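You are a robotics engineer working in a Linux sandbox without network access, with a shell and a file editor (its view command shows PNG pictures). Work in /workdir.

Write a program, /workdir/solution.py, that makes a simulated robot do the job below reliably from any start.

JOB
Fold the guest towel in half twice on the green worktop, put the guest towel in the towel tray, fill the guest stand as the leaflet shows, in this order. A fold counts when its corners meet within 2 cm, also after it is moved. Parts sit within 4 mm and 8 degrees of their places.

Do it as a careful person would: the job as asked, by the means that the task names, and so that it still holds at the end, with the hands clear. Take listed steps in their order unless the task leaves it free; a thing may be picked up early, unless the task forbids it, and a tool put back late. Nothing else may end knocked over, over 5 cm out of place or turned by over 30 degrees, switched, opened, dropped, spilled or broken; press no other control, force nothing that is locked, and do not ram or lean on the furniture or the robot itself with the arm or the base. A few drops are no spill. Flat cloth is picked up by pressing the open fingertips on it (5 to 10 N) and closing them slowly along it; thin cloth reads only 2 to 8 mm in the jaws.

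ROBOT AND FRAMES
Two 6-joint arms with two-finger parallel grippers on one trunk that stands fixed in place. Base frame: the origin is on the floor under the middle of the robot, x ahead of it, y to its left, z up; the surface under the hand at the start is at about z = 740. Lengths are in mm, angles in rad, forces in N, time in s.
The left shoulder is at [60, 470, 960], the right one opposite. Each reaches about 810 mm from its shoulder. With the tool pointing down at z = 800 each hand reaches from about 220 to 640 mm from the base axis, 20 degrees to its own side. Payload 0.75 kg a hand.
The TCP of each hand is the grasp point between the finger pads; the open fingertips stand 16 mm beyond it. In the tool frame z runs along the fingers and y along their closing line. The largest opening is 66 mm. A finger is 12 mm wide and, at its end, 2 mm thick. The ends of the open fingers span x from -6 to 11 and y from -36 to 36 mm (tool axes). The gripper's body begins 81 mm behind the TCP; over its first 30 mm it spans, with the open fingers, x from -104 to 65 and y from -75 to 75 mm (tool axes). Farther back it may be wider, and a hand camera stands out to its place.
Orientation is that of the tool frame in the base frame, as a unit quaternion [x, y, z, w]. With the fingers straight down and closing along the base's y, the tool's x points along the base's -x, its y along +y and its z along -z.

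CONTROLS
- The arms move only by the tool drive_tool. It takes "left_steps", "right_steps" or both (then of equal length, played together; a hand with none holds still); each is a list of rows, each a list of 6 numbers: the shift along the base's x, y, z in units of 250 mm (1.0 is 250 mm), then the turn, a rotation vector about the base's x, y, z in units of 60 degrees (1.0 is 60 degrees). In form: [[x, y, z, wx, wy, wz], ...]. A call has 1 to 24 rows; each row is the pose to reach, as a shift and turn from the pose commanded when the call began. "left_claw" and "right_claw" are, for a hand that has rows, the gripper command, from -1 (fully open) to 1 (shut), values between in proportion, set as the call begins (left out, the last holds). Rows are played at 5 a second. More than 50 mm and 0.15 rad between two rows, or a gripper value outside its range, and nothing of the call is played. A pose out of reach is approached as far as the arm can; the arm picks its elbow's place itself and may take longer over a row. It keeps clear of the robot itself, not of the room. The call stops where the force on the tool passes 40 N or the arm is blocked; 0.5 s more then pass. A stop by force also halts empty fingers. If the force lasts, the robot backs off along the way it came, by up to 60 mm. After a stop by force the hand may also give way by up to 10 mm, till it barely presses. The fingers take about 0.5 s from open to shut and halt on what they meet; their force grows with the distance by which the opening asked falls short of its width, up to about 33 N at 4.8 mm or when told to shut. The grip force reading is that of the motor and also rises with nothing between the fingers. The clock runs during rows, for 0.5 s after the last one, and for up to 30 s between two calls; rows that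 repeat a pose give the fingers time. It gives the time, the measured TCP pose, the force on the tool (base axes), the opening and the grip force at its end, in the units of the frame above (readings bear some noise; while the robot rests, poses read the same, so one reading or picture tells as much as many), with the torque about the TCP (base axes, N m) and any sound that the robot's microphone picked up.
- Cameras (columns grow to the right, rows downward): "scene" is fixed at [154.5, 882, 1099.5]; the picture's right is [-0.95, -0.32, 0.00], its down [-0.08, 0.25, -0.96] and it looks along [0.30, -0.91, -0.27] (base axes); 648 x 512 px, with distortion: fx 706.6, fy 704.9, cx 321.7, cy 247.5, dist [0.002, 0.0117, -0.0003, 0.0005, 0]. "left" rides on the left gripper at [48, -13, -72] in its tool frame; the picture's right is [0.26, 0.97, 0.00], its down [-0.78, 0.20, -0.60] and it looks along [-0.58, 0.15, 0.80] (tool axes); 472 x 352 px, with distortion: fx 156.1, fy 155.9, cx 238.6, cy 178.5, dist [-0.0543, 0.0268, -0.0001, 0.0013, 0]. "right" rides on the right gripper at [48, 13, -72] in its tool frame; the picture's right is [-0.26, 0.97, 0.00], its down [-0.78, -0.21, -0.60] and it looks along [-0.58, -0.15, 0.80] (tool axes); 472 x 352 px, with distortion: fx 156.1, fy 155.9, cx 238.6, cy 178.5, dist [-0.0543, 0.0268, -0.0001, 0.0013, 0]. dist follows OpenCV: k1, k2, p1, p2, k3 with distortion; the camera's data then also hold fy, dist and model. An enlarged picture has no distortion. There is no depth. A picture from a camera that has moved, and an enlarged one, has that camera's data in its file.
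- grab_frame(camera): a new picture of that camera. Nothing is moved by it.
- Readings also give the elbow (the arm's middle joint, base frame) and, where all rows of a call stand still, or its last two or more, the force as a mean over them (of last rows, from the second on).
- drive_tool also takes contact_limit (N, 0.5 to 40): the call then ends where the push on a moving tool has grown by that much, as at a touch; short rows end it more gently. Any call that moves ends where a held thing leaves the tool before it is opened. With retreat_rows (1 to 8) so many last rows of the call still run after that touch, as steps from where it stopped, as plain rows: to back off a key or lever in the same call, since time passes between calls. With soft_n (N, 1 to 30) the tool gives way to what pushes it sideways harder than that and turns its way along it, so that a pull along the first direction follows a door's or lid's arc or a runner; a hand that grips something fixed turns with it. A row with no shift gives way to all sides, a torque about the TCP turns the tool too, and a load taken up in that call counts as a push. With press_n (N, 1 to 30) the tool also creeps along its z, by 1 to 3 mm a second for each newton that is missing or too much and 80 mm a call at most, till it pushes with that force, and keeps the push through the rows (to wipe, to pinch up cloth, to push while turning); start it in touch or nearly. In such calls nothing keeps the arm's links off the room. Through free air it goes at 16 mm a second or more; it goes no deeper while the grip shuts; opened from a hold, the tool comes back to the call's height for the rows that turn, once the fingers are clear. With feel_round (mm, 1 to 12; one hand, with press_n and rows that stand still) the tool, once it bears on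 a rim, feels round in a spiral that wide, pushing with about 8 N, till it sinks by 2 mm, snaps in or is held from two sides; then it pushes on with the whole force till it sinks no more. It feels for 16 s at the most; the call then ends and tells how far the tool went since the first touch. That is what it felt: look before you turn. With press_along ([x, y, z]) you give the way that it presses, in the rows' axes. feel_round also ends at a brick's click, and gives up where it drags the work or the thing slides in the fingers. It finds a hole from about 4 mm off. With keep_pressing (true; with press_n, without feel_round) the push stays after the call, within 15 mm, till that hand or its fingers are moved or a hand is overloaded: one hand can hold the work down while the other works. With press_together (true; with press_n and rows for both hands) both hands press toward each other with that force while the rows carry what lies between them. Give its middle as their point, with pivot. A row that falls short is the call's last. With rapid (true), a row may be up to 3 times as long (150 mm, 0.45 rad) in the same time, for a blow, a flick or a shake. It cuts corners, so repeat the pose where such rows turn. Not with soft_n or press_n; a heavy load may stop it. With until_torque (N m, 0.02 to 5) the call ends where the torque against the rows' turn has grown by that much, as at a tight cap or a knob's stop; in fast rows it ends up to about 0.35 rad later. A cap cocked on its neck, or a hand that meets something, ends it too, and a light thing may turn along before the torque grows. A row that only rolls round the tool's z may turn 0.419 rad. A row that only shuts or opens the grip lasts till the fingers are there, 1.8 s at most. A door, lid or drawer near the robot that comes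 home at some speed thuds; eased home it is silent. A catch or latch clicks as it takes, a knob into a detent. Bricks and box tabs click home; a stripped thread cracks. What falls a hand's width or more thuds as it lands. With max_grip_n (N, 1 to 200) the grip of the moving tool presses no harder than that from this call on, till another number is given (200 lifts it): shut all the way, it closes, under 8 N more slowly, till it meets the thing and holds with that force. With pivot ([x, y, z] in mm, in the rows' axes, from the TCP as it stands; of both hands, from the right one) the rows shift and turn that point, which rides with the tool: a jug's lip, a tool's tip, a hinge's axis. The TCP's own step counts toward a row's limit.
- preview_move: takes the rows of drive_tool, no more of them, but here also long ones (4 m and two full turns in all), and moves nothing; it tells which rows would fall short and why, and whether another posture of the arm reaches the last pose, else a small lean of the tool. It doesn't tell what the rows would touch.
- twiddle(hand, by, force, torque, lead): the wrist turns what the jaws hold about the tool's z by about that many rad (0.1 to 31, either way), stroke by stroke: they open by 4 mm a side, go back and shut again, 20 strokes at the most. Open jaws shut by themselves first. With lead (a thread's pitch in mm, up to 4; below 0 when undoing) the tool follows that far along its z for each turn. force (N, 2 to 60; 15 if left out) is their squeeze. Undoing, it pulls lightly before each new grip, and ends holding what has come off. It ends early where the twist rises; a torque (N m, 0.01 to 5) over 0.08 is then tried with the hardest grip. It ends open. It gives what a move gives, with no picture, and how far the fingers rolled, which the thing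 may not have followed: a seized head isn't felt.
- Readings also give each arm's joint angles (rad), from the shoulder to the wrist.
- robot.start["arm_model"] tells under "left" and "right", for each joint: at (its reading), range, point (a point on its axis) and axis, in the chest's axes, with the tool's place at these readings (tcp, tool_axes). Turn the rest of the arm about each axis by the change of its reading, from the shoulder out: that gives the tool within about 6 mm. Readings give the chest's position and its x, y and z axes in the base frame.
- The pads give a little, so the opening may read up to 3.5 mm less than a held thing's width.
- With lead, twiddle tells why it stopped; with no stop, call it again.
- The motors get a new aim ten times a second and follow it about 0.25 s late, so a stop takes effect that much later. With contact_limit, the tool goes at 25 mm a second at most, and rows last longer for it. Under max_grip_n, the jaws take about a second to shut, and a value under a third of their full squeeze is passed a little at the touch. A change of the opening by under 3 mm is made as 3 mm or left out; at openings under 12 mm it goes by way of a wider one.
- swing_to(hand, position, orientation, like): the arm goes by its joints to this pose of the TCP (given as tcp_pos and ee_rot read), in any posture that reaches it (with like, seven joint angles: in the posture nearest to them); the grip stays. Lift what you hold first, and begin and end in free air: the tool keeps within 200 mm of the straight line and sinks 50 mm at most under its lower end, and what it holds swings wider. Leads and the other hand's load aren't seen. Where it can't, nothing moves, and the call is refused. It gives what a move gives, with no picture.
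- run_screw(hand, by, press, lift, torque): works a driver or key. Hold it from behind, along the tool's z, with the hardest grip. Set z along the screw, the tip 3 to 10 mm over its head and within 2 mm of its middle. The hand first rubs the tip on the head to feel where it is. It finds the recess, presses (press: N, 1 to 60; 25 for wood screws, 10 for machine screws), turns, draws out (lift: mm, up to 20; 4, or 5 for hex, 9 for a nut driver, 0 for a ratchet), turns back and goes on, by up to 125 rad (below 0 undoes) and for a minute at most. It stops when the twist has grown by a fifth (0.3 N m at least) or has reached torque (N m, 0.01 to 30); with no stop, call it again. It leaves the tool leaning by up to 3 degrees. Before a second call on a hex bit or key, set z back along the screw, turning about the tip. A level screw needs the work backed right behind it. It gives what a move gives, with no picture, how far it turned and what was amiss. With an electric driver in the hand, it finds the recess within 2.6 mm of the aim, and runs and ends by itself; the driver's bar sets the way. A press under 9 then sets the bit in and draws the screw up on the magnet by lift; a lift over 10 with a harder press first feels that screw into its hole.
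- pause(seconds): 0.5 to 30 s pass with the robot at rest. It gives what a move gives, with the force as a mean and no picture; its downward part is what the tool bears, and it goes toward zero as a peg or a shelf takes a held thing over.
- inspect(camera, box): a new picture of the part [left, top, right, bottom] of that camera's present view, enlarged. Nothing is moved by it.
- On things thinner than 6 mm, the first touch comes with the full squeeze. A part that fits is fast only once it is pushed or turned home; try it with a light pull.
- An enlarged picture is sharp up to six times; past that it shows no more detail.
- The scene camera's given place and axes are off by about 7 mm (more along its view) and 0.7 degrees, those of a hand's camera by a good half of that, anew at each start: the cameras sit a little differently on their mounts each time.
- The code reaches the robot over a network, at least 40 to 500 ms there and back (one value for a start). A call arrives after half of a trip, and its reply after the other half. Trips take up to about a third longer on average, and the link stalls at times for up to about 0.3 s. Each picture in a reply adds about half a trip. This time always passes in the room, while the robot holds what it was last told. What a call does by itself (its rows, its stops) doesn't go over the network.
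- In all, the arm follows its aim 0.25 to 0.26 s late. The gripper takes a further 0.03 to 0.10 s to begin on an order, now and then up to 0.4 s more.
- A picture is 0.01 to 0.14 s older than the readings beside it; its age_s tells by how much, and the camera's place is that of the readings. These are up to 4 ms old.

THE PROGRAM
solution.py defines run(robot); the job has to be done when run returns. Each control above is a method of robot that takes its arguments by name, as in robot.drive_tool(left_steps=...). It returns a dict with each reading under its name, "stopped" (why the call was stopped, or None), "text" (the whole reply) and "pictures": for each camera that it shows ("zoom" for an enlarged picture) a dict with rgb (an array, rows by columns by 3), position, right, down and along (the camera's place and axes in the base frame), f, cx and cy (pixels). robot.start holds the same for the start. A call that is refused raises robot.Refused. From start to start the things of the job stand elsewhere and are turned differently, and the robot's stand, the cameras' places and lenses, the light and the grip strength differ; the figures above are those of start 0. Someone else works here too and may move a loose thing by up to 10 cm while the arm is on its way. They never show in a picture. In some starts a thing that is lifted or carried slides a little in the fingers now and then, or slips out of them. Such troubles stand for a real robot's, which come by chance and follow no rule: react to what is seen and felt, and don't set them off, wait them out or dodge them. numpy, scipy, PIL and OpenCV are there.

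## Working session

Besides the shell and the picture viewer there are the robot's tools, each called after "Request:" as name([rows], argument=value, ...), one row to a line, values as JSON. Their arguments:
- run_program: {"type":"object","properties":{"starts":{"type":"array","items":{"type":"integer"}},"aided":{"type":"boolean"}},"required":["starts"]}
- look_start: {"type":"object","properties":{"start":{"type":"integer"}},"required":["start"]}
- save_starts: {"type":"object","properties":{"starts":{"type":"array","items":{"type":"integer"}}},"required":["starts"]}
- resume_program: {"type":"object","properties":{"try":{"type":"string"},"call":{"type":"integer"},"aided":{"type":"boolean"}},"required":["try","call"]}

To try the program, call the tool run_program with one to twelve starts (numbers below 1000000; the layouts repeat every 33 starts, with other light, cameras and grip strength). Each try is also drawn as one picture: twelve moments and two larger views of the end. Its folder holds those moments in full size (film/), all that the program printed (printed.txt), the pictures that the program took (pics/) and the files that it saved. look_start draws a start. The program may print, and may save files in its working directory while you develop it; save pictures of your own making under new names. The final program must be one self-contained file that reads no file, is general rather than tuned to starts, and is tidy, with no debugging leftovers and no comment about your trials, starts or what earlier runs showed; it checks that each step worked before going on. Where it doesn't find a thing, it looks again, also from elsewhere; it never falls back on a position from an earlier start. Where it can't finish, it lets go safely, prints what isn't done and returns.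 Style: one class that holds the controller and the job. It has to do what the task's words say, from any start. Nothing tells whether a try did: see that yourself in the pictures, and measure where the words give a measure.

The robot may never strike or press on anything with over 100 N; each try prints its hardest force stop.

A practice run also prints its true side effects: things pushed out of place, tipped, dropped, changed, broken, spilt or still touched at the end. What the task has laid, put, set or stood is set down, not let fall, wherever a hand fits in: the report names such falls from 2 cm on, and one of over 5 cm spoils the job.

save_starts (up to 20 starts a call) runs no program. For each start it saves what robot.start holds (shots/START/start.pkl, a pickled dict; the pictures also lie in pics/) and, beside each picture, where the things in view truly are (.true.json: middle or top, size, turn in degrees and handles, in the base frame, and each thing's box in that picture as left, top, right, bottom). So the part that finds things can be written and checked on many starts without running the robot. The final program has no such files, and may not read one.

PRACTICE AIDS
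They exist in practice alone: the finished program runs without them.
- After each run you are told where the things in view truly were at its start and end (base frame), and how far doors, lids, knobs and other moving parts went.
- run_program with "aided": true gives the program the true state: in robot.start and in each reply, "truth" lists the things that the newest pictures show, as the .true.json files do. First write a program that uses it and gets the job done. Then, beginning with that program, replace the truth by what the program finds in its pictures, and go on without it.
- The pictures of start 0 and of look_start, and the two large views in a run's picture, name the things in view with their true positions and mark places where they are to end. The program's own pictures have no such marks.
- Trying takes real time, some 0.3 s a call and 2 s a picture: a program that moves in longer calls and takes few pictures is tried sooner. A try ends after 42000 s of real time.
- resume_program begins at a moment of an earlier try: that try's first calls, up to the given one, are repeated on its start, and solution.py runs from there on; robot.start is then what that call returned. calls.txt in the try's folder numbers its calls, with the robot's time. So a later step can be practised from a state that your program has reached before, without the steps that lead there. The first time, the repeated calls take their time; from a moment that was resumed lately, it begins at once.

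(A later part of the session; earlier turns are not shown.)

```bash
cd /workdir; cat src/60_towel.py
```

```text
    # ------------------------------------------------------------------ making room

    def choose_bench(self):
        """Where and along which heading to fold: clear of what stays put, with all grips within reach."""
        centres = box_points(np.arange(380, 541, 8.0), np.arange(-260, 101, 8.0), TABLE)
        cloth = box_points(np.linspace(-120, 130, 11), np.linspace(-150, 150, 13), 0)
        spots = np.dstack([MAP_POINTS, np.full(MAP_SHAPE, CLOTH)])
        free = (self.ground.margin > 0) & (self.clearance(spots, PARTS + ["towel"]) > 0)
        margin = (ndimage.distance_transform_edt(free) - ndimage.distance_transform_edt(~free)).astype(np.float32) * CELL
        options = []
        for way in np.arange(0.4, 1.01, 0.05):
            frame = turn(UP * way).T
            room = sample(margin, to_cells(centres[:, None] + cloth @ frame)[..., ::-1]).min(1)
            merit = 40 * (1 - np.exp(-room / 25)) - 0.1 * length(centres - (430, -80, TABLE)) - 15 * abs(way - 0.6)
            merit -= 0.3 * np.maximum(length((centres + (78, 30, 0) @ frame - self.arms["left"].shoulder)[:, :2]) - 665, 0)
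            for hand, place, heading_off, roll in (("left", (-95, 112), 0, 0.1), ("right", (-80, -118), 0, 0.1),
                                                   ("left", (90, 115), -np.pi / 2, 0.2), ("right", (-85, 135), -np.pi / 2, 0.2)):
                rot = self.hem_axes(way + heading_off, SIDES[hand], roll, 0.38)
                grips = centres + at(place, 0) @ frame - TIP * rot[:, 2]
                merit -= np.maximum(self.stretch(hand, grips, rot) - ARM_REACH, 0) + 60 * ~self.reaches(hand, grips, rot, np.inf)
            options.append(Bag(middle=centres[merit.argmax()], way=way, merit=merit.max(), room=room[merit.argmax()]))
        return max(options, key=lambda option: option.merit)

    def out_of_the_way(self, points, thing, spare=15.0):
        """Whether the thing, at these points, is safe from the cloth and from the hands that fold it."""
        tall = thing.size[2] > 20
        local = np.abs((points - self.bench.middle) @ turn(UP * self.bench.way))[..., :2]
        gap = length(np.maximum(local - (110, 140), 0)) - (105 if tall else 55)
        swept = np.vstack([np.argwhere(self.ground.towel), to_cells(ring(0, 50, (0, HANGERS["left"][1]), (HANGERS["left"][0], 0)))])
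        around = ndimage.distance_transform_edt(~paint(MAP_SHAPE, [swept[:, ::-1]])) * CELL
        cells = tuple(np.moveaxis(np.clip(to_cells(points).astype(int), 0, np.array(MAP_SHAPE) - 1), -1, 0))
        return np.minimum(gap, around[cells] - (45 if tall else 20)) > thing.size[1] + spare

    def clear_bench(self):
        """Sets the parts aside that stand where the towel is to be handled, as far as there is room for them."""
        def parked(thing):
            return thing.moves >= 3 or self.out_of_the_way(self.place_of(thing)[0], thing, 0)

        for _ in range(2 * len(PARTS)):
            worth = {thing.name: self.plan_parking(thing).worth + 0.1 * thing.size[2]
                     for thing in map(self.things.get, PARTS) if thing.known and not parked(thing)}
            if max(worth.values(), default=-np.inf) == -np.inf:
                worth and print("LEFT STANDING", list(worth))  # DEBUG
                return
            thing = self.things[max(worth, key=worth.get)]
            self.bring(thing, lambda: parked(thing), lambda: self.plan_parking(thing))

    def plan_parking(self, thing):
        """A move out of the way or, failing that, to a spot from which the other hand can take over."""
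        plan = self.plan_detour(thing, self.out_of_the_way)
        if plan.merit < -10:
            plan = self.plan_detour(thing)
            plan.worth -= 30
        return plan

    # ------------------------------------------------------------------ holding cloth

    @staticmethod
    def hem_axes(way, side, roll, tilt):
        """Fingers that close along a heading, the hand leaned back by `roll` and to its camera's side by `tilt`."""
        return turn(np.cross(heading(way), UP) * roll) @ tool_axes(way - side * np.pi / 2, tilt)

    def hem_pose(self, hand, tips, way, roll=0.0, tilt=0.3):
        """The pose with the fingertips at a point, leaned otherwise where reach, wrist or crossbeam ask for it."""
        for eased in np.arange(roll, roll - 0.7, -0.05):
            rot = self.hem_axes(way, SIDES[hand], eased, tilt)
            inward = min(self.wrist_bend(hand, tips - TIP * rot[:, 2], rot) - 0.22, 0)
            rot = self.within_reach(hand, tips - TIP * rot[:, 2], rot, inward)[1]
            if self.reaches(hand, tips - TIP * rot[:, 2], rot, ARM_LENGTH):
                break
        return tips - TIP * rot[:, 2], rot

    def edge_pose(self, hand, edge, way, opening, roll, tilt):
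        """The pose with one fingertip on the worktop just outside an edge and the other on the cloth."""
        tips = edge + heading(way) * (opening / 2 * np.cos(roll) - 5) + UP * opening / 2 * np.sin(roll)
        pos, rot = self.hem_pose(hand, tips, way, roll, tilt)
        return pos + UP * 6 * abs(rot[2, 0]), rot

    def top_pose(self, hand, point, yaws, opening):
        """The pose with both fingertips on the cloth, at the first of these yaws that can be had."""
        skip = ["towel"] + ["tray"] * int(self.inside_tray(point) > 45)
        for yaw in yaws:
            for tilt in np.arange(0, 0.76, 0.04):
                rot = tool_axes(yaw, tilt)
                pos = at(point, TABLE + 6 * np.sin(tilt)) - TIP * rot[:, 2]
                if (self.reaches(hand, pos + np.outer((0, 40), UP), rot).all()
                        and self.hand_clearance(pos + 5 * UP, rot, opening, skip) > 0):
                    return pos, rot
        return None

    def holds_cloth(self, hand):
        return 0.1 < self.width(hand) < 25

    def pinch(self, poses, opening, hover=18, scoop=()):
        """Presses the fingertips down, shuts them and lifts. Lets go again unless every hand has cloth.

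        For several layers the lower finger scoops along the worktop first, in stages of (opening, advance).
        """
        def above(*heights):
            return {hand: [(pos + UP * height, rot) for height in heights] for hand, (pos, rot) in poses.items()}

        self.follow(above(hover + 17, hover), grip=dict.fromkeys(poses, opening), hold=1, max_grip_n=FULL_GRIP)
        self.settle({hand: way[0] for hand, way in above(hover).items()}, 1.5)
        self.follow(above(hover / 3), pace=6, hold=1)
        self.stay(poses, 7, press_n=7, press_along=[0, 0, -1])
        self.note("pressed", [(self.pose(h)[0] - poses[h][0]).round(1) for h in poses], pic=False)  # DEBUG
        for width, advance in scoop:
            shifts = {hand: advance * unit(at(rot[:, 1] * rot[2, 1], 0)) for hand, (_, rot) in poses.items()}
            self.stay(poses, 5, grip=width, shifts=shifts, press_n=7, press_along=[0, 0, -1])
        self.stay(poses, 3, grip=0, press_n=7, press_along=[0, 0, -1])
        try:
            self.carry(above(35), pace=15, hold=1)
            self.note("pinched")  # DEBUG
            return True
        except Trouble:
            self.note("missed")  # DEBUG
            self.follow(above(8), pace=15)
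            self.stay(poses, 2, grip=opening + 6)
            self.follow(above(50))
            return False

    def carry(self, paths, **options):
        self.follow(paths, **options)
        if not all(map(self.holds_cloth, paths)):
            raise Trouble("the towel slipped out")

    def abreast(self, hem, span, *stages, aside=0.0, tilt=0.3):
        """Paths for the two hands side by side. A stage is (ahead of the hem, above the worktop, roll)."""
        frame = turn(UP * hem.way)
        return {hand: [self.hem_pose(hand, hem.middle + frame @ (far, side * span / 2 + aside, high), hem.way, roll, tilt)
                       for far, high, roll in stages] for hand, side in SIDES.items()}

    def bench_line(self, ahead, left=0.0):
        return Bag(middle=self.bench.middle + turn(UP * self.bench.way) @ (ahead, left, 0), way=self.bench.way)

    def let_towel_down(self):
        """Lays down the cloth that the hands still hold, drawn out so that its lower end lies free, and opens them."""
        holders = [hand for hand in HANDS if self.bench and self.holds_cloth(hand)]
        if not holders:
            return
        self.rest(*[hand for hand in HANDS if hand not in holders])
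        paths = {}
        for hand in holders:
            pos, rot = self.pose(hand)
            if len(holders) == 1 and pos[2] > TABLE + 70:
                points = [self.bench_line(far).middle + UP * high for far, high in ((-120, 500), (-90, 380), (100, 150), (70, 50))]
                paths[hand] = [self.within_reach(hand, point, tool_axes(self.outward(hand, point))) for point in points]
            else:
                lowered = at(pos, min(pos[2], TABLE + 70))
                paths[hand] = [self.within_reach(hand, lowered, tool_axes(bearing(rot[:, 1]) - np.pi / 2, 0.35))]
        try:
            self.follow(paths, pace=25)
        finally:
            self.stay(holders, 2, grip=OPEN)

    # ------------------------------------------------------------------ opening the towel out

    def heap_end(self, earlier=None):
        """The towel's middle, and a pose to pinch it just inside the end that sticks out most and that the right hand gets at."""
        points = MAP_POINTS[self.ground.towel]
        if not len(points):
            raise Trouble("the towel isn't to be seen")
        middle = at(points.mean(0), TABLE)
        worth = length(points - middle[:2] + (25, 0)) + (0 if earlier is None else 25 * (length(points - earlier[:2]) < 40))
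        for _ in range(8):
            tip = at(points[worth.argmax()], TABLE)
            inward = unit(at(points[length(points - tip[:2]) < 80].mean(0), TABLE) - tip)
            pose = self.top_pose("right", tip + 45 * inward, self.outward("right", tip) + np.array([0, 0.6, -0.6]), 56)
            if pose:
                return Bag(middle=middle, tip=tip, inward=inward, pose=pose)
            worth[length(points - tip[:2]) < 60] = 0
        raise Trouble("the towel is out of reach")

    def take_heap(self):
        """The right hand takes the towel, however it lies, by one of its ends. Returns the towel's middle."""
        self.rest("left")
        for attempt in range(6):
            end = self.heap_end()
            self.travel({"right": self.viewpoint("right", end.tip + 45 * end.inward, 130)}, grip={"right": OPEN})
            seen = self.see_towel("right", CLOTH + 4) is not None
            before, end = end, self.heap_end(end.tip)
            if not seen or length(end.tip - before.tip) > 25 + 40 * attempt:
                self.travel({"right": self.viewpoint("right", end.middle, 280)})
                self.see_towel("right", CLOTH + 4)
            elif self.pinch({"right": (end.pose[0] + end.inward * (0, 8, -6)[attempt % 3], end.pose[1])}, 56, 26):
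                return end.middle
        raise Trouble("the fingers don't get hold of the towel")

    def hang_up(self, hand, middle):
        """Lifts the towel over its middle, so that it sweeps over nothing, till it hangs free."""
        pos, hanger = self.pose(hand)[0], HANGERS[hand]
        points = pos + 55 * UP, at(middle, TABLE + 260), at((middle + hanger) / 2, TABLE + 480), hanger
        self.rest(OTHER[hand])
        self.carry({hand: [self.hanging_pose(hand, point) for point in points]})

    def hanging_pose(self, hand, pos, tilt=0.3, twist=0.0):
        """A pose for the upper hand, leaned no farther than its wrist can steer."""
        yaw = self.outward(hand, pos) + twist
        while tilt > 0.8 and self.wrist_bend(hand, pos, tool_axes(yaw, tilt)) < 0.3:
            tilt -= 0.05
        return self.within_reach(hand, pos, tool_axes(yaw, tilt))

    @staticmethod
    def side_pose(hand, point, back, aside, up, tilt=1.5):
        """A pose near a point, the fingers level and pointing across, toward the other arm."""
        way = -SIDES[hand] * np.pi / 2
        return point + turn(UP * way) @ (-back, aside * SIDES[hand], up), tool_axes(way, tilt)

    def find_lowest_point(self, hand, twist):
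        """Brings the lowest point of the hanging towel to a handy height and sights it from several places, or gives None."""
        def sight(station, near, within):
            self.follow({hand: [self.side_pose(hand, tip, *station)]}, hold=4, grip={hand: OPEN}, max_grip_n=FULL_GRIP)
            return self.lowest_ray(hand, near, within)

        holder, hanger = OTHER[hand], HANGERS[OTHER[hand]]
        tip = at(hanger, TABLE + 230)
        self.follow({hand: [self.side_pose(hand, tip, 210, 30, 30, 1.5 if twist else 0.8)]}, grip={hand: OPEN}, pace=40)
        if twist:
            self.carry({holder: [self.hanging_pose(holder, self.pose(holder)[0], 1.5, twist)]}, hold=4)
        for _ in range(5):
            seen, top = sight((170, -35, 0), hanger, 140), self.pose(holder)[0]
            if not seen:
                return None
            origin, ray = seen
            point = origin + ray * 230 / length(ray[:2])
            sink = np.clip(point[2] - tip[2], top[2] - hanger[2], 100)
            if abs(sink) < 50:
                break
            self.carry({holder: [self.hanging_pose(holder, top - UP * sink, 1.5 if twist else 1.0, twist)]})
        tip, information = point, 0.15 * np.eye(3) - 0.145 * np.outer(ray, ray)
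        pull = information @ tip
        for station in ((110, -85, 25), (80, 0, 25), (55, -5, 10)):
            seen = sight(station, tip, 80)
            if seen:
                across = np.eye(3) - np.outer(seen[1], seen[1])
                information, pull = information + across, pull + across @ seen[0]
                tip = tip + np.clip(np.linalg.solve(information, pull) - tip, -70, 70)
            self.note("tip", tip, pic=None)  # DEBUG
            if abs(tip[2] - TABLE - 240) > 100 or length((tip - hanger)[:2]) > 150:
                return None
        return tip

    def take_lowest_point(self, hand):
        """Takes the lowest point of the hanging towel, from the side and from below. Returns how far down it was.

        After a miss the towel is turned, so that the fingers meet the faces of the corner and not its edges.
        """
        for attempt, twist in enumerate((0, 0.75, -0.75, 0.3, -0.3)):
            tip = self.find_lowest_point(hand, twist)
            if tip is None:
                self.note("unseen")  # DEBUG
                continue
            stations = (45, 0, -14), (0, 0, -14), (-2 * attempt, 0, 15 + 2 * attempt)
            self.follow({hand: [self.side_pose(hand, tip, *station) for station in stations]}, pace=15, hold=1)
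            self.stay([hand], 3, grip=0)
            self.note("took", length(self.pose("left")[0] - self.pose("right")[0]))  # DEBUG
            if not self.holds_cloth(OTHER[hand]):
                raise Trouble("the towel slipped out")
            if self.holds_cloth(hand):
                return length(self.pose("left")[0] - self.pose("right")[0])
< truncated lines 262-278 >
...rs.

        Returns the lower hand and the length of cloth between the hands.
        """
        for _ in range(10):
            hand, side = OTHER[holder], -SIDES[holder]
            drop = self.take_lowest_point(hand)
            if by_corner and drop > 395 and max(map(self.width, HANDS)) < 5:
                return hand, max(drop, 440)
            self.draw_apart(hand, HANGERS[hand], -side * np.pi / 2, 2.3,
                            {hand: tool_axes(-side * 1.05, 1.2), holder: tool_axes(side * 1.3, 0.9)})
            self.stay([holder], 3, grip=OPEN)
            holder, by_corner = hand, True
            self.note("passed")  # DEBUG
        raise Trouble("the towel doesn't fall open")

    def lay_diagonal(self, low, reach):
        """Draws the towel over the worktop by its diagonal, which lays the two free corners out. The right hand lets go."""
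        def place(hand, far, high):
            return self.bench.middle + ahead * far + UP * high + right * ((hand == "right") * reach - 205)

        way = self.bench.way / 2
        ahead, right = heading(way), heading(way - np.pi / 2)
        axes = {"left": tool_axes(way - np.pi / 2, 0.6), "right": tool_axes(way + 1.1, 0.4)}
        self.draw_apart(low, place(low, -140, 320), way - SIDES[low] * np.pi / 2, np.pi / 2, axes)
        self.note("diagonal", low)  # DEBUG
        self.carry({hand: [self.within_reach(hand, place(hand, *stage), axes[hand])
                           for stage in ((-140, 255), (35, 155), (75, 90))] for hand in HANDS}, hold=1, pace=20)
        self.move("right", place("right", 75, 60) - 25 * right, hold=1)
        self.stay(["right"], 2, grip=OPEN)

    def take_free_corner(self):
        """The right hand takes the flat corner nearest to the one in the left hand. Returns how far apart they lay, or None."""
        way, held = self.bench.way / 2, self.pose("left")[0]
        for attempt in range(2):
            view = self.viewpoint("right", held + turn(UP * way) @ (-150, -140, 0), 200, way + 0.3 + 0.5 * attempt)
            self.travel({"right": view}, grip={"right": OPEN})
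            corners = self.flat_corners(self.see_towel("right"))
            self.note("crown", [(int(length(c.tip - held)), round(c.flaw, 1)) for c in corners])  # DEBUG
            corners = [one for one in corners if 135 < length(one.tip - held) < LONG and one.flaw < 6.8
                       and one.inward @ heading(way) > 0.5]
            if corners:
                corner = min(corners, key=lambda one: length(one.tip - held))
                across = bearing(corner.inward) - np.pi / 4
                pose = self.edge_pose("right", corner.tip + INSET * heading(across + np.pi / 2), across, 40, 0.1, 0.35)
                if self.pinch({"right": pose}, 40):
                    return length(corner.tip - held)
        return None

    def spread_out(self):
        """Hangs the towel by the two corners and lays its lower half out flat.

        The diagonal fold leaves the cloth wound round the left corner, so that hand rises first and unwinds it.
        """
        def paths(span, *stages, unwound=2.3, aside=0.0):
            both = self.abreast(line, span, *stages, aside=aside)
            both["left"] = [(pos - 20 * UP, rot @ turn(UP * -unwound)) for pos, rot in both["left"]]
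            return both

        line = self.bench_line(-100, 14)
        line.way -= 0.08
        nearer = max(length((self.bench_line(-64, 92).middle - self.arms["left"].shoulder)[:2]) - 625, 0)
        rising = paths(250, (130, 220, 0), unwound=0.7)["left"] + paths(160, (30, 520, 0), aside=nearer)["left"]
        self.carry({"left": rising, "right": [self.hem_pose("right", self.bench_line(-80, left).middle + UP * high, line.way, 0, tilt)
                                              for left, high, tilt in ((-25, 180, 0.3), (nearer - 55, 330, 0.8))]}, hold=3)
        self.carry(paths(228, (-70, 425, 0), aside=nearer / 2), hold=4)
        self.note("edge")  # DEBUG
        self.carry(paths(228, (-70, 405, 0), (25, 367, 0), (110, 320, 0), (215, 170, 0), (225, 95, 0), (210, 50, 0)), pace=20, hold=1)
        self.stay(HANDS, 2, grip=50)
        self.follow(paths(228, (190, 130, 0)))
        self.follow(paths(240, (130, 190, 0), unwound=1.0))

    def open_out(self):
        """Gets the towel to lie with one short hem flat. Returns where that should be."""
        holder, middle, apart = "right", self.take_heap(), None
        for _ in range(4):
            self.hang_up(holder, middle)
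            self.lay_diagonal(*self.take_diagonal(holder, by_corner=bool(apart)))
            apart = self.take_free_corner()
            if apart and apart < SHORT + 10:
                self.spread_out()
                return Bag(**vars(self.bench_line(-90)), width=SHORT)
            if apart:
                self.stay(["left"], 2, grip=OPEN)
            holder, middle = "right" if apart else "left", self.bench.middle
        raise Trouble("the towel doesn't open out")

    # ------------------------------------------------------------------ folding

    def look_down(self, middle, way):
        """Both hands' outlines of the towel, from its two sides."""
        self.follow(self.abreast(Bag(middle=middle, way=way), 230, (0, 190, 0)), hold=2, grip=dict.fromkeys(HANDS, OPEN))
        return [self.see_towel(hand) for hand in HANDS]

    def find_hem(self, hem):
        """The pair of clean corners, a hem's width apart, that is most like the hem expected."""
        outlines = self.look_down(hem.middle + 40 * heading(hem.way), hem.way)
        corners = [corner for outline in outlines for corner in self.flat_corners(outline)]
        self.note("dump", [(c.tip[:2].astype(int).tolist(), round(c.flaw, 1)) for c in corners])  # DEBUG
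        options = []
        for left in corners:
            for right in corners:
                found = self.hem_between(left.tip, right.tip)
                skew = max(abs(wrap(bearing(one.inward) - found.way + side * np.pi / 4)) for one, side in ((left, 1), (right, -1)))
                if abs(found.width - hem.width) < 18 and abs(wrap(found.way - hem.way)) < 0.7 and skew < 0.3:
                    options.append((left.flaw + right.flaw, found))
        if not options:
            raise Trouble("the towel's hem doesn't lie flat")
        found = min(options, key=lambda option: option[0])[1]
        return Bag(middle=found.middle, way=found.way, width=hem.width)

    def take_hem(self, find, opening, roll, tilts, scoop=()):
        """Both hands take the hem that `find` gives, each close to a corner."""
        for _ in range(5):
            hem = find()
            span = hem.width - 2 * INSET
            self.follow(self.abreast(hem, max(span, 200), (15, 150, 0)))
            self.follow(self.abreast(hem, span + 20, (15, 75, 0)), hold=2, grip=dict.fromkeys(HANDS, opening))
            if self.see_hem(hem, 32):
                to_left = heading(hem.way + np.pi / 2) * (hem.width / 2 - INSET)
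                if self.pinch({hand: self.edge_pose(hand, hem.middle + side * to_left, hem.way, opening, roll, tilt)
                               for (hand, side), tilt in zip(SIDES.items(), tilts)}, opening, scoop=scoop):
                    return hem
        raise Trouble("the fingers don't get hold of the hem")

    def close_fold(self, foot, sense, roll, height, bite, aside, seers):
        """Brings the hem in the hands over to the lower corners, which lie at about `foot`, and lets go.

        With sense 1 the hands come from the far side, with -1 from the near side.
        Returns how far the cloth now sticks out beyond the lower corner under the right hand.
        """
        def paths(*stages):
            return self.abreast(foot, span, *[(sense * far, high, lean) for far, high, lean in stages], aside=aside)

        span = foot.width - 2 * INSET + 2
        for attempt in range(3):
            self.carry(paths((bite + 55 + 25 * attempt, 65 + 15 * attempt, 0.6 * roll)), pace=15, hold=2)
            if self.see_hem(foot, 60 + 10 * attempt, sense, seers):
                break
        else:
            raise Trouble("the lower corners don't lie flat")
        self.carry(paths((bite + 14, height + 18, roll)), pace=15, hold=2)
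        self.see_hem(foot, 20, sense, seers)
        self.carry(paths((bite, height, roll)), pace=10, hold=1)
        self.note("end")  # DEBUG
        self.follow(paths((bite - 9, height + 3, roll)), grip=dict.fromkeys(HANDS, 18), hold=1)
        span += 10
        self.follow(paths((bite - 22, height + 14, roll), (bite - 28, height + 50, roll)), 20, 2, dict.fromkeys(HANDS, 44))
        lower = foot.middle
        self.see_hem(foot, 30, sense, ["right"])
        self.note("jut", (foot.middle - lower) @ turn(UP * self.bench.way), pic=None)  # DEBUG
        return foot.middle - lower

    def first_fold(self, hem):
        """Hangs the towel by a hem, lays its lower half down and brings the hem back over it.

        The hem is laid a little aside, since the second fold shifts the inner layer against the outer one.
        """
        hem = self.take_hem(lambda: self.find_hem(hem), 36, 0.1, (0.35, 0.35))
        span, foot = SHORT - 2 * INSET, Bag(**vars(self.bench_line(-LONG / 4)), width=SHORT)
        self.carry(self.abreast(hem, span, (100, 210, 0), (100, 400, 0)))
        self.carry(self.abreast(foot, span, (-70, 400, 0), aside=-8), hold=5, pace=25)
        self.note("hang")  # DEBUG
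        self.carry(self.abreast(foot, span, (30, 364, 0), (120, 322, 0), (245, 166, 0), (160, 120, 0.1)), pace=20)
        jut = self.close_fold(foot, 1, roll=0.5, height=18, bite=23, aside=-8, seers=HANDS)
        return Bag(middle=foot.middle + heading(foot.way) * LONG / 4, way=foot.way, jut=jut)

    def second_fold(self, sheet):
        """Lifts the left edge, draws the towel in till the right edge is within reach, and lays the one on the other."""
        def left_edge():
            self.measure_fold(sheet, HALVED, (10, 22))
            way = sheet.way - np.pi / 2
            return Bag(middle=sheet.middle - heading(way) * sheet.size[1] / 2, way=way, width=sheet.size[0])

        edge = self.take_hem(left_edge, 44, 0.3, (0.45, 0.2), scoop=((36, 4), (26, 5), (14, 5)))
        span, ahead = edge.width - 2 * INSET, heading(edge.way)
        for drawn in range(120, 200, 10):
            farthest = edge.middle + turn(UP * edge.way) @ (SHORT - 22 - drawn, span / 2, 0)
            if length((farthest - self.arms["left"].shoulder)[:2]) < 670:
                break
        foot = Bag(middle=edge.middle + ahead * (SHORT + 10 - drawn), way=edge.way, width=edge.width)
        self.carry(self.abreast(edge, span, (10, 70, 0), (105 - drawn, 150, 0), tilt=0.43), pace=15, hold=1)
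        self.note("hang", drawn)  # DEBUG
        self.carry(self.abreast(foot, span, (-140, 120, -0.1), (-105, 95, -0.25), tilt=0.43), pace=15)
        jut = self.close_fold(foot, -1, roll=-0.5, height=26, bite=24, aside=0, seers=["right"])
        if length(jut) > 6.5 or length(sheet.jut + jut) > 10.5:
            raise Trouble("the towel's corners don't meet")
        return Bag(middle=foot.middle - heading(foot.way) * SHORT / 4, way=foot.way + np.pi / 2)

    @staticmethod
    def check_fold(sheet, size, slack):
        """A folded towel has its proper size and fills its rectangle only if its corners meet."""
        if (np.abs(sheet.size - size) > slack).any() or sheet.fill < 0.86:
            raise Trouble("the towel's corners don't meet")

    def measure_fold(self, sheet, size, slack):
        """Brings up to date where the folded towel lies, and checks the fold."""
        for _ in range(2):
            before = sheet.middle
            vars(sheet).update(vars(self.sheet(self.look_down(sheet.middle, sheet.way), sheet.way)))
            if length(sheet.middle - before) < 35:
                break
        self.note("sheet", sheet)  # DEBUG
        self.check_fold(sheet, size, slack)

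    # ------------------------------------------------------------------ the tray

    def take_pack(self, pack):
        """The right hand lifts the folded towel by the end where its corners meet, all four layers in its fingers."""
        for _ in range(4):
            self.measure_fold(pack, QUARTERED, (11, 10))
            way = pack.way
            edge = pack.middle + turn(UP * way) @ (-pack.size[0] / 2, -8, 0)
            self.rest("left")
            self.follow(self.single_file(edge, way, (20, 110, 0)), hold=2)
            seen = self.sheet([self.see_towel("right", TABLE + 12)], way)
            self.note("close", pic=None)  # DEBUG
            pose = self.edge_pose("right", edge, way, 60, 0.4, 0.0)
            if length(seen.middle - pack.middle) < 15 and self.pinch({"right": pose}, 60, 28, ((50, 5), (40, 4), (28, 0))):
                return self.carry(self.single_file(edge, way, (30, 50, 0.4), (80, 120, 0), (120, 225, 0)), pace=20, hold=2)
        raise Trouble("the fingers don't get hold of the folded towel")

    def single_file(self, origin, way, *stages):
        """A path for the right hand alone. A stage is (ahead of the origin, above it, roll)."""
        return {"right": [self.hem_pose("right", origin + heading(way) * far + UP * high, way, roll, 0.0)
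                          for far, high, roll in stages]}

    def inside_tray(self, points):
        """How far these points are inside the tray's walls."""
        pos, rot = self.place_of(self.things["tray"])
        return (TRAY_INSIDE - np.abs((points[..., :2] - pos[:2]) @ rot[:2, :2])).min(-1)

    def stow(self, pack):
        """Draws the folded towel into the tray, and looks whether it lies inside and is still folded."""
        tray = self.things["tray"]
        self.take_pack(pack)
        self.note("lift")  # DEBUG
        for _ in range(3):
            middle, rot = self.place_of(tray)
            way = bearing(rot[:, 1] * np.sign(rot[0, 1]))
            end = middle + heading(way) * (LONG / 4 + 12) + 4 * UP
            self.carry(self.single_file(end, way, (15, 225, 0)), pace=25, hold=4)
            self.look("right", ["tray"])
            self.note("over", self.place_of(tray)[0] - middle)  # DEBUG
            if length(self.place_of(tray)[0] - middle) < 8:
                break
        self.carry(self.single_file(end, way, (15, 178, 0), (-50, 148, 0.25), (-136, 60, 0.25), (-175, 22, 0.25)), pace=15, hold=2)
        self.stay(["right"], 2, grip=50)
        self.follow(self.single_file(end, way, (-183, 47, 0.25), (-190, 85, 0.25)), pace=20)
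        self.travel({"right": self.viewpoint("right", middle, 240)}, grip={"right": OPEN})
        outline = self.see_towel("right", TABLE + 20)
        self.note("stowed", self.sheet([outline], way), self.inside_tray(outline.points).min())  # DEBUG
        self.check_fold(self.sheet([outline], way), QUARTERED, (14, 12))
        if self.inside_tray(outline.points).min() < -2:
            raise Trouble("the towel lies on the tray's rim")
```

```bash
cd /workdir; sed -n 258,282p src/60_towel.py; cat src/70_job.py; cat src/10_motion.py
```

```text
            if not self.holds_cloth(OTHER[hand]):
                raise Trouble("the towel slipped out")
            if self.holds_cloth(hand):
                return length(self.pose("left")[0] - self.pose("right")[0])
        raise Trouble("the fingers miss the hanging towel")

    def draw_apart(self, low, goal, toward, slope, axes):
        """Takes the lower hand to a goal while the upper one swings down round it by `slope`, toward a heading."""
        poses = {hand: self.pose(hand) for hand in (low, OTHER[low])}
        slack = 10 + 2 * max(sum(map(self.width, HANDS)) - 9, 0)
        reach = max(length(poses["left"][0] - poses["right"][0]) - slack, 85)
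        paths = {hand: [] for hand in poses}
        for part in np.linspace(0.2, 1, 5):
            first = poses[low][0] + (goal - poses[low][0]) * part
            second = first + (heading(toward) * np.sin(slope * part) + UP * np.cos(slope * part)) * reach
            for (hand, (_, rot)), pos in zip(poses.items(), (first, second)):
                paths[hand].append(self.within_reach(hand, pos, turn(rotvec(axes[hand] @ rot.T) * part) @ rot))
        self.carry(paths, hold=3)

    def take_diagonal(self, holder, by_corner):
        """Passes the towel from hand to hand by its lowest point till it hangs at full length, by opposite corners.

        Returns the lower hand and the length of cloth between the hands.
        """
        for _ in range(10):

    # ------------------------------------------------------------------ the job

    def get_ready(self):
        self.calibrate_fingers()
        self.survey()

    def do_towel(self):
        """Opens the towel out, however it lies, folds it twice and lays it in the tray."""
        self.search(self.things["tray"])
        self.bench = self.choose_bench()
        self.clear_bench()
        print("CYCLE {}", fmt(self.bench))  # DEBUG
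        self.stow(self.second_fold(self.first_fold(self.open_out())))

    def fill_stand(self):
        """Seats the parts in the leaflet's order, then looks whether they are all still there."""
        parts = [self.things[name] for name in PARTS]
        for thing in parts:
            self.seat_part(thing)
        stand = self.place_of(self.things["stand"])[0]
        hand = "left" if stand[1] > 0 else "right"
        doubtful = [thing for thing in parts if all(other.seat[0] != thing.name for other in parts)]
        self.rest(OTHER[hand])
        for height, yaw in ((200, 0), (160, 0.7), (160, -0.7)):
            self.travel({hand: self.viewpoint(hand, stand, height, self.outward(hand, stand) + yaw)}, grip={hand: OPEN})
            view = self.look(hand, ["stand"])
            self.reseat()
            doubtful = [thing for thing in doubtful if thing.name not in view.seen and not self.shows(view, thing)]
            print("FINAL", len(self.robot.log), [thing.name for thing in doubtful])  # DEBUG
            if not doubtful:
                return self.rest(*HANDS)
        for thing in doubtful:
            self.unseat(view, thing)
        raise Trouble(f"the {doubtful[0].name} isn't in its place")

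    def free_hands(self):
        """Sets down whatever the hands hold, and takes them out of the way."""
        for held in list(self.held.values()):
            self.bring(held.thing, lambda: True, lambda: self.plan_detour(held.thing))
        self.let_towel_down()
        self.rest(*HANDS)

    def persist(self, step, tries):
        """Whether a step could be done. After each mishap it starts over, with free hands and a fresh look round."""
        for attempt in range(tries):
            try:
                if attempt:
                    self.free_hands()
                    self.survey()
                step()
                return True
            except Trouble as trouble:
                print("TROUBLE", len(self.robot.log), end=" ")  # DEBUG
                print("Mishap:", trouble)
        return False

    def run(self):
        steps = [(self.get_ready, 3, "finding the things"),
                 (self.do_towel, TOWEL_TRIES, "folding the towel and putting it in the tray"),
                 (self.fill_stand, 5, "filling the stand")]
        while steps and self.persist(*steps[0][:2]):
            steps.pop(0)
        if steps:
            self.persist(self.free_hands, 3)
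        print("Not done: " + "; ".join(name for _, _, name in steps) if steps else "The job is done.")
class Job:
    def __init__(self, robot):
        self.robot = robot
        self.state = robot.start
        self.arms = {hand: self.read_arm(hand) for hand in HANDS}
        self.things = {}
        for i, (name, form) in enumerate(THINGS.items()):
            form = {"trim": [], "blends": [], "load": [], "pockets": [], "glossy": False, **form}
            self.things[name] = Bag(name=name, slots=42 + 3 * i + np.arange(3), base=TABLE, moves=0,
                                    known=False, seated=False, upset=False, **form)
            self.set_shape(self.things[name], lying=False)
        self.held = {}
        # One estimate for the errors of the readings and the places (x, y, turn) of the things
        doubt = np.r_[ARM_DOUBT, ARM_DOUBT, SCENE_DOUBT, np.ones(3 * len(THINGS))]
        self.estimate, self.spread = np.zeros(len(doubt)), np.diag(doubt ** 2)
        self.green = {}
        self.ground = self.bench = None

    # ------------------------------------------------------------------ kinematics

    def read_arm(self, hand):
        model = self.robot.start["arm_model"][hand]
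        chest = np.array(self.robot.start["chest position"])
        points = np.array(model["point"])[JOINTS] + chest
        return Bag(zero=np.array(model["at"])[JOINTS], points=points, shoulder=points[1],
                   axes=unit(np.array(model["axis"])[JOINTS]), limits=np.array(model["range"])[JOINTS],
                   tcp=np.array(model["tcp"]) + chest, tool=turn(rotvec(np.array(model["tool_axes"]).T)),
                   lag=np.zeros(6), mount=np.zeros(3), looked_from=None, unreached=[])

    def chain(self, hand, q):
        """Pose of the TCP at these joint angles, and its Jacobian."""
        arm = self.arms[hand]
        rot, shift = np.eye(3), np.zeros(3)
        axes, points = np.empty((6, 3)), np.empty((6, 3))
        for i in range(6):
            axes[i], points[i] = rot @ arm.axes[i], rot @ arm.points[i] + shift
            rot = rot @ turn(arm.axes[i] * (q[i] - arm.zero[i]))
            shift = points[i] - rot @ arm.points[i]
        tcp = rot @ arm.tcp + shift
        return tcp, rot @ arm.tool, np.vstack([np.cross(axes, tcp - points).T, axes.T])

    @staticmethod
    def solve(hand, pos, rot, q, chain):
        q = np.array(q, float)
        for _ in range(25):
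            p, r, jac = chain(hand, q)
            scale = np.array([1, 1, 1, 200, 200, 200.0])
            miss = np.r_[pos - p, rotvec(rot @ r.T)] * scale
            if length(miss) < 0.02:
                break
            jac = jac * scale[:, None]
            step = np.linalg.solve(jac.T @ jac + 25 * np.eye(6), jac.T @ miss)
            q += step * min(1.0, 0.3 / np.abs(step).max())
            q[2] = max(q[2], 0.5)
        return q

    def joints(self, hand):
        """The joint readings, sharpened with the finer reading of the TCP."""
        q = np.array(self.state[hand + "_joint angles"])[JOINTS]
        pos, _, jac = self.chain(hand, q)
        miss = np.array(self.state[hand + "_tcp_pos"]) - pos
        return q + jac[:3].T @ np.linalg.solve(jac[:3] @ jac[:3].T + 400 * np.eye(3), miss)

    @staticmethod
    def error_model(rot, jac):
        """The shift and turn of the hand for each of the arm's errors."""
        hinges = jac[:, [1, 2, 4]]
        load = (hinges[2] - 100 * np.cross(hinges[3:].T, rot[:, 2])[:, 2]) / [400, 300, 100]
        return np.hstack([jac, hinges * load, np.kron(np.eye(2), rot), np.eye(6)[:, :3]])

    def true_chain(self, hand, q):
        pos, rot, jac = self.chain(hand, q)
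        error = self.error_model(rot, jac) @ self.estimate[CAMERA_SLOTS[hand]]
        return pos + error[:3], turn(error[3:]) @ rot, jac

    def pose(self, hand):
        return self.true_chain(hand, self.joints(hand))[:2]

    def width(self, hand):
        return self.state[hand + "_gripper_width"]

    def stretch(self, hand, pos, rot):
        return length(pos - HAND_LENGTH * rot[..., 2] - self.arms[hand].shoulder)

    def reaches(self, hand, pos, rot, most=ARM_REACH):
        """Whether the arm gets to these poses, clear of its own shoulder and of the crossbeam."""
        arm = pos - HAND_LENGTH * rot[..., 2] - self.arms[hand].shoulder
        points = pos[..., None, :] + hand_shape(OPEN)[FINGER_POINTS:] @ np.swapaxes(rot, -1, -2)
        able = (length(arm) <= most) & (length(arm[..., :2]) >= 160) & (pos[..., 0] > BEAM_FRONT + 25)
        for failed_pos, failed_rot in self.arms[hand].unreached:
            able &= (length(pos - failed_pos) > 25) | (np.abs(rot - failed_rot).max((-1, -2)) > 0.3)
        return able & ((points[..., 0] > BEAM_FRONT) | (points[..., 2] > BEAM_TOP)).all(-1)

    def wrist_bend(self, hand, pos, rot):
        """How far the tool points below the forearm's line. Near zero the wrist can't steer."""
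        arm = pos - HAND_LENGTH * rot[..., 2] - self.arms[hand].shoulder
        slope = np.arcsin(unit(arm)[..., 2]) - np.arccos(np.minimum(length(arm) / ARM_LENGTH, 1))
        return slope - np.arctan2(rot[..., 2, 2], (rot[..., :2, 2] * unit(arm[..., :2])).sum(-1))

    def outward(self, hand, pos):
        return bearing(pos[:2] - self.arms[hand].shoulder[:2])

    # ------------------------------------------------------------------ motion

    def call(self, control, **arguments):
        try:
            reply = getattr(self.robot, control)(**arguments)
        except self.robot.Refused as refusal:
            raise Trouble(f"{control} was refused: {refusal}") from refusal
        if "clock" in reply:
            self.state = reply
        return reply

    def plan_rows(self, paths, pace):
        """Poses along the waypoints, as many for each hand, at most `pace` mm apart."""
        here = {hand: self.pose(hand) for hand in paths}
        rows = {hand: [] for hand in paths}
        for stage in zip(*paths.values()):
            legs = {}
            for hand, (pos, rot) in zip(paths, stage):
                rot = here[hand][1] if rot is None else rot
                legs[hand] = (*here[hand], pos - here[hand][0], rotvec(rot @ here[hand][1].T))
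                here[hand] = (pos, rot)
            count = max(max(length(leg[2]) / pace, length(leg[3]) / 0.11) for leg in legs.values())
            count = max(1, int(np.ceil(count - 0.05)))
            for hand, (pos, rot, shift, spin) in legs.items():
                rows[hand] += [(pos + shift * k / count, turn(spin * k / count) @ rot) for k in range(1, count + 1)]
        return rows

    def commands(self, hand, poses):
        """Rows for these poses, each joint led by the slack that its friction eats."""
        arm = self.arms[hand]
        q = turned_at = self.joints(hand)
        lag = arm.lag.copy()
        base_pos, base_rot, _ = self.chain(hand, q + lag)
        rows, lags = [], []
        for pos, rot in poses:
            q = self.solve(hand, pos, rot, q, self.true_chain)
            q[5] = np.clip(q[5], *0.97 * arm.limits[5])
            play = JOINT_PLAY.copy()
            play[1] *= 0.3 + 0.7 * length((pos - 140 * rot[:, 2] - arm.shoulder)[:2]) / 480
            moved = np.abs(q - turned_at) > 0.0012
            lag = np.where(moved, np.sign(q - turned_at) * play, lag)
            turned_at = np.where(moved, q, turned_at)
            p, r, _ = self.chain(hand, q + lag)
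            rows.append(np.r_[(p - base_pos) / 250, rotvec(r @ base_rot.T) / np.radians(60)])
            lags.append(lag)
        return np.array(rows), lags

    def follow(self, paths, pace=30.0, hold=0, grip=None, **options):
        """Moves one or both hands through true poses."""
        paths = self.plan_rows(paths, pace)
        poses, shorts = {hand: rows + rows[-1:] * hold for hand, rows in paths.items()}, 0
        while True:
            planned = {hand: self.commands(hand, rows[:20]) for hand, rows in poses.items()}
            steps = np.stack([np.vstack([np.zeros(6), rows]) for rows, _ in planned.values()])
            gaps = np.diff(steps, axis=1)
            parts = np.ceil(np.maximum(length(gaps[..., :3]) * 250 / 48, length(gaps[..., 3:]) * np.radians(60) / 0.14)
                            .max(0) + 1e-6).astype(int)
            used = max(1, int((np.cumsum(parts) <= 24).sum()))
            arguments = dict(options)
            for hand, rows in zip(planned, steps):
                rows = [rows[i] + (rows[i + 1] - rows[i]) * (k + 1) / parts[i] for i in range(used) for k in range(parts[i])]
                arguments[hand + "_steps"] = np.round(rows[:24], 5).tolist()
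                if grip and hand in grip:
                    arguments[hand + "_claw"] = float(np.clip(1 - 2 * grip[hand] / OPEN, -1, 1))
            reply = self.call("drive_tool", **arguments)
            short = re.search(r"out of reach.*?row (\d+).*?short by ([\d.]+) mm.*", reply["text"])
            if short:
                used, shorts = min(used, int((np.cumsum(parts) < int(short[1])).sum()) + 1), shorts + 1
            for hand in planned:
                self.arms[hand].lag = np.zeros(6) if reply["stopped"] or short else planned[hand][1][used - 1]
            poses = {hand: rows[used:] for hand, rows in poses.items()}
            if reply["stopped"]:
                raise Trouble(reply["stopped"])
            if short and (float(short[2]) > (30 if poses[hand] else 15) or shorts > 10):
                if len(paths) == 1:
                    self.arms[hand].unreached.append(paths[hand][-1])
                raise Trouble("a pose is out of reach")
            if not poses[hand]:
                return

    def move(self, hand, *waypoints, rot=None, grip=None, **options):
        self.follow({hand: [(np.array(p, float), rot) for p in waypoints]},
                    grip=None if grip is None else {hand: grip}, **options)

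    def route(self, hand, pos, rot, height):
        """Waypoints up to a height, across and down to a pose, round the shoulder and within the wrist's roll."""
        start, start_rot = self.pose(hand)
        ends = [(at(start, max(start[2], height)), start_rot), (at(pos, max(pos[2], height)), rot)]
        middle = (ends[0][0] + ends[1][0]) / 2
        middle[0] = max(middle[0], min(320, middle[0] + 0.3 * length(start - pos)))
        yaws, tilts = [], []
        for p, r in ends:
            yaws.append(wrap(bearing(r[:, 1] + np.cross(UP, -r[:, 0])) - np.pi / 2 - self.outward(hand, p)))
            tilts.append(np.arccos(-r[2, 2]))
        if abs(yaws[0] - yaws[1]) > 1.2:
            half_way = tool_axes(self.outward(hand, middle) + np.mean(yaws), np.mean(tilts))
        else:
            half_way = turn(rotvec(rot @ start_rot.T) / 2) @ start_rot
        stages = [(ends[0], height - start[2] > 3), ((middle, half_way), length(start - pos) > 60 or abs(yaws[0] - yaws[1]) > 1.2),
                  (ends[1], height - pos[2] > 3), ((pos, rot), True)]
        return [self.within_reach(hand, *stage) for stage, needed in stages if needed]

    def within_reach(self, hand, pos, rot, least=0.0):
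        """The pose, leaned outward about the TCP as far as the arm needs. High up it keeps more in reserve."""
        axis, most = np.cross(heading(self.outward(hand, pos)), UP), ARM_REACH + np.interp(pos[2], (1100, 1300), (8, -15))
        for lean in np.arange(least, 1.3, 0.03):
            if self.stretch(hand, pos, turn(axis * lean) @ rot) <= most:
                break
        return pos, turn(axis * lean) @ rot

    def travel(self, goals, height=TABLE + 130, hold=2, **options):
        height = max([height] + [TABLE + 105 + held.thing.pinch[0] for held in self.held.values()])
        routes = {hand: self.route(hand, *goal, height) for hand, goal in goals.items()}
        count = max(map(len, routes.values()))
        self.follow({hand: way + way[-1:] * (count - len(way)) for hand, way in routes.items()},
                    **{"pace": 45, "hold": hold, **options})

    def rest(self, *hands):
        """Takes the hands out of the way, each to its own side."""
        goals = {hand: (np.array([290, 430 * SIDES[hand], 1000.0]), tool_axes(0, 0.1)) for hand in hands}
        for hand in hands:
            if self.joints(hand)[4] < 0 or self.joints(hand)[2] < 0.25:
                self.unwind(hand)
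        goals = {hand: goal for hand, goal in goals.items() if length(goal[0] - self.pose(hand)[0]) > 25}
        if goals:
            self.travel(goals, grip={hand: OPEN for hand in goals if hand not in self.held})

    def unwind(self, hand):
        """Swings an arm that is stretched out, or whose wrist has flipped over, back into its usual posture."""
        if self.pose(hand)[0][2] < TABLE + 150:
            self.call("drive_tool", **{hand + "_steps": [[0, 0, 0.1 * row, 0, 0, 0] for row in range(1, 6)]})
        self.call("swing_to", hand=hand, position=[300, 400 * SIDES[hand], 1080], orientation=[0, 1, 0, 0],
                  like=[0.2, -0.4, 0, 2.0, 0, 1.4, 0.2])
        self.arms[hand].lag = np.zeros(6)

    def nudged(self, hand, pos, rot, beyond):
        """A pose close to a nearby one that spares the big joints small moves, in which they would stick and jump.

        The wrist makes up for them, so that the point `beyond` mm under the TCP still gets to its place.
        """
        q = self.joints(hand)
        here, here_rot, jac = self.true_chain(hand, q)
        spin, lever, scale = rotvec(rot @ here_rot.T), -beyond * UP, np.array([1, 1, 0.3, 35, 35, 35])
        miss = np.r_[pos - here + np.cross(spin, lever), spin] * scale
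        jac = np.vstack([jac[:3] + np.cross(jac[3:].T, lever).T, jac[3:]]) * scale[:, None]
        step = np.linalg.lstsq(jac, miss, 1e-3)[0]
        going_on = step[1] * self.arms[hand].lag[1] > 0
        free = np.abs(step) >= [0.006, 0.0015 if going_on else 0.005, 0.012, 0, 0, 0]
        step[:] = 0
        step[free] = np.linalg.lstsq(jac[:, free], miss, 1e-3)[0]
        return self.true_chain(hand, q + step)[:2]

    def settle(self, goals, within=1.0, tries=3, beyond=TIP, **options):
        """Corrects until the point `beyond` mm under each TCP rests where these poses would have it."""
        for _ in range(tries):
            off = {}
            for hand, (pos, rot) in goals.items():
                here, here_rot = self.pose(hand)
                spin = rotvec(rot @ here_rot.T)
                if length((pos - here - np.cross(spin, beyond * UP)) * [1, 1, 0.4]) > within or length(spin) > 0.05:
                    off[hand] = [self.nudged(hand, pos, rot, beyond) if length(spin) < 0.1 else (pos, rot)]
            if not off:
                return
            self.follow(off, **{"pace": 5, "hold": 1, **options})

    def stay(self, hands, rows=2, grip=None, shifts=None, **options):
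        """A call whose rows stand still, after a small shift at the most: for the fingers, or for pressing."""
        for hand in hands:
            options[hand + "_steps"] = [np.r_[shifts[hand] / 250 if shifts else np.zeros(3), 0, 0, 0].tolist()] * rows
            if grip is not None:
                options[hand + "_claw"] = float(np.clip(1 - 2 * grip / OPEN, -1, 1))
        return self.call("drive_tool", **options)
```

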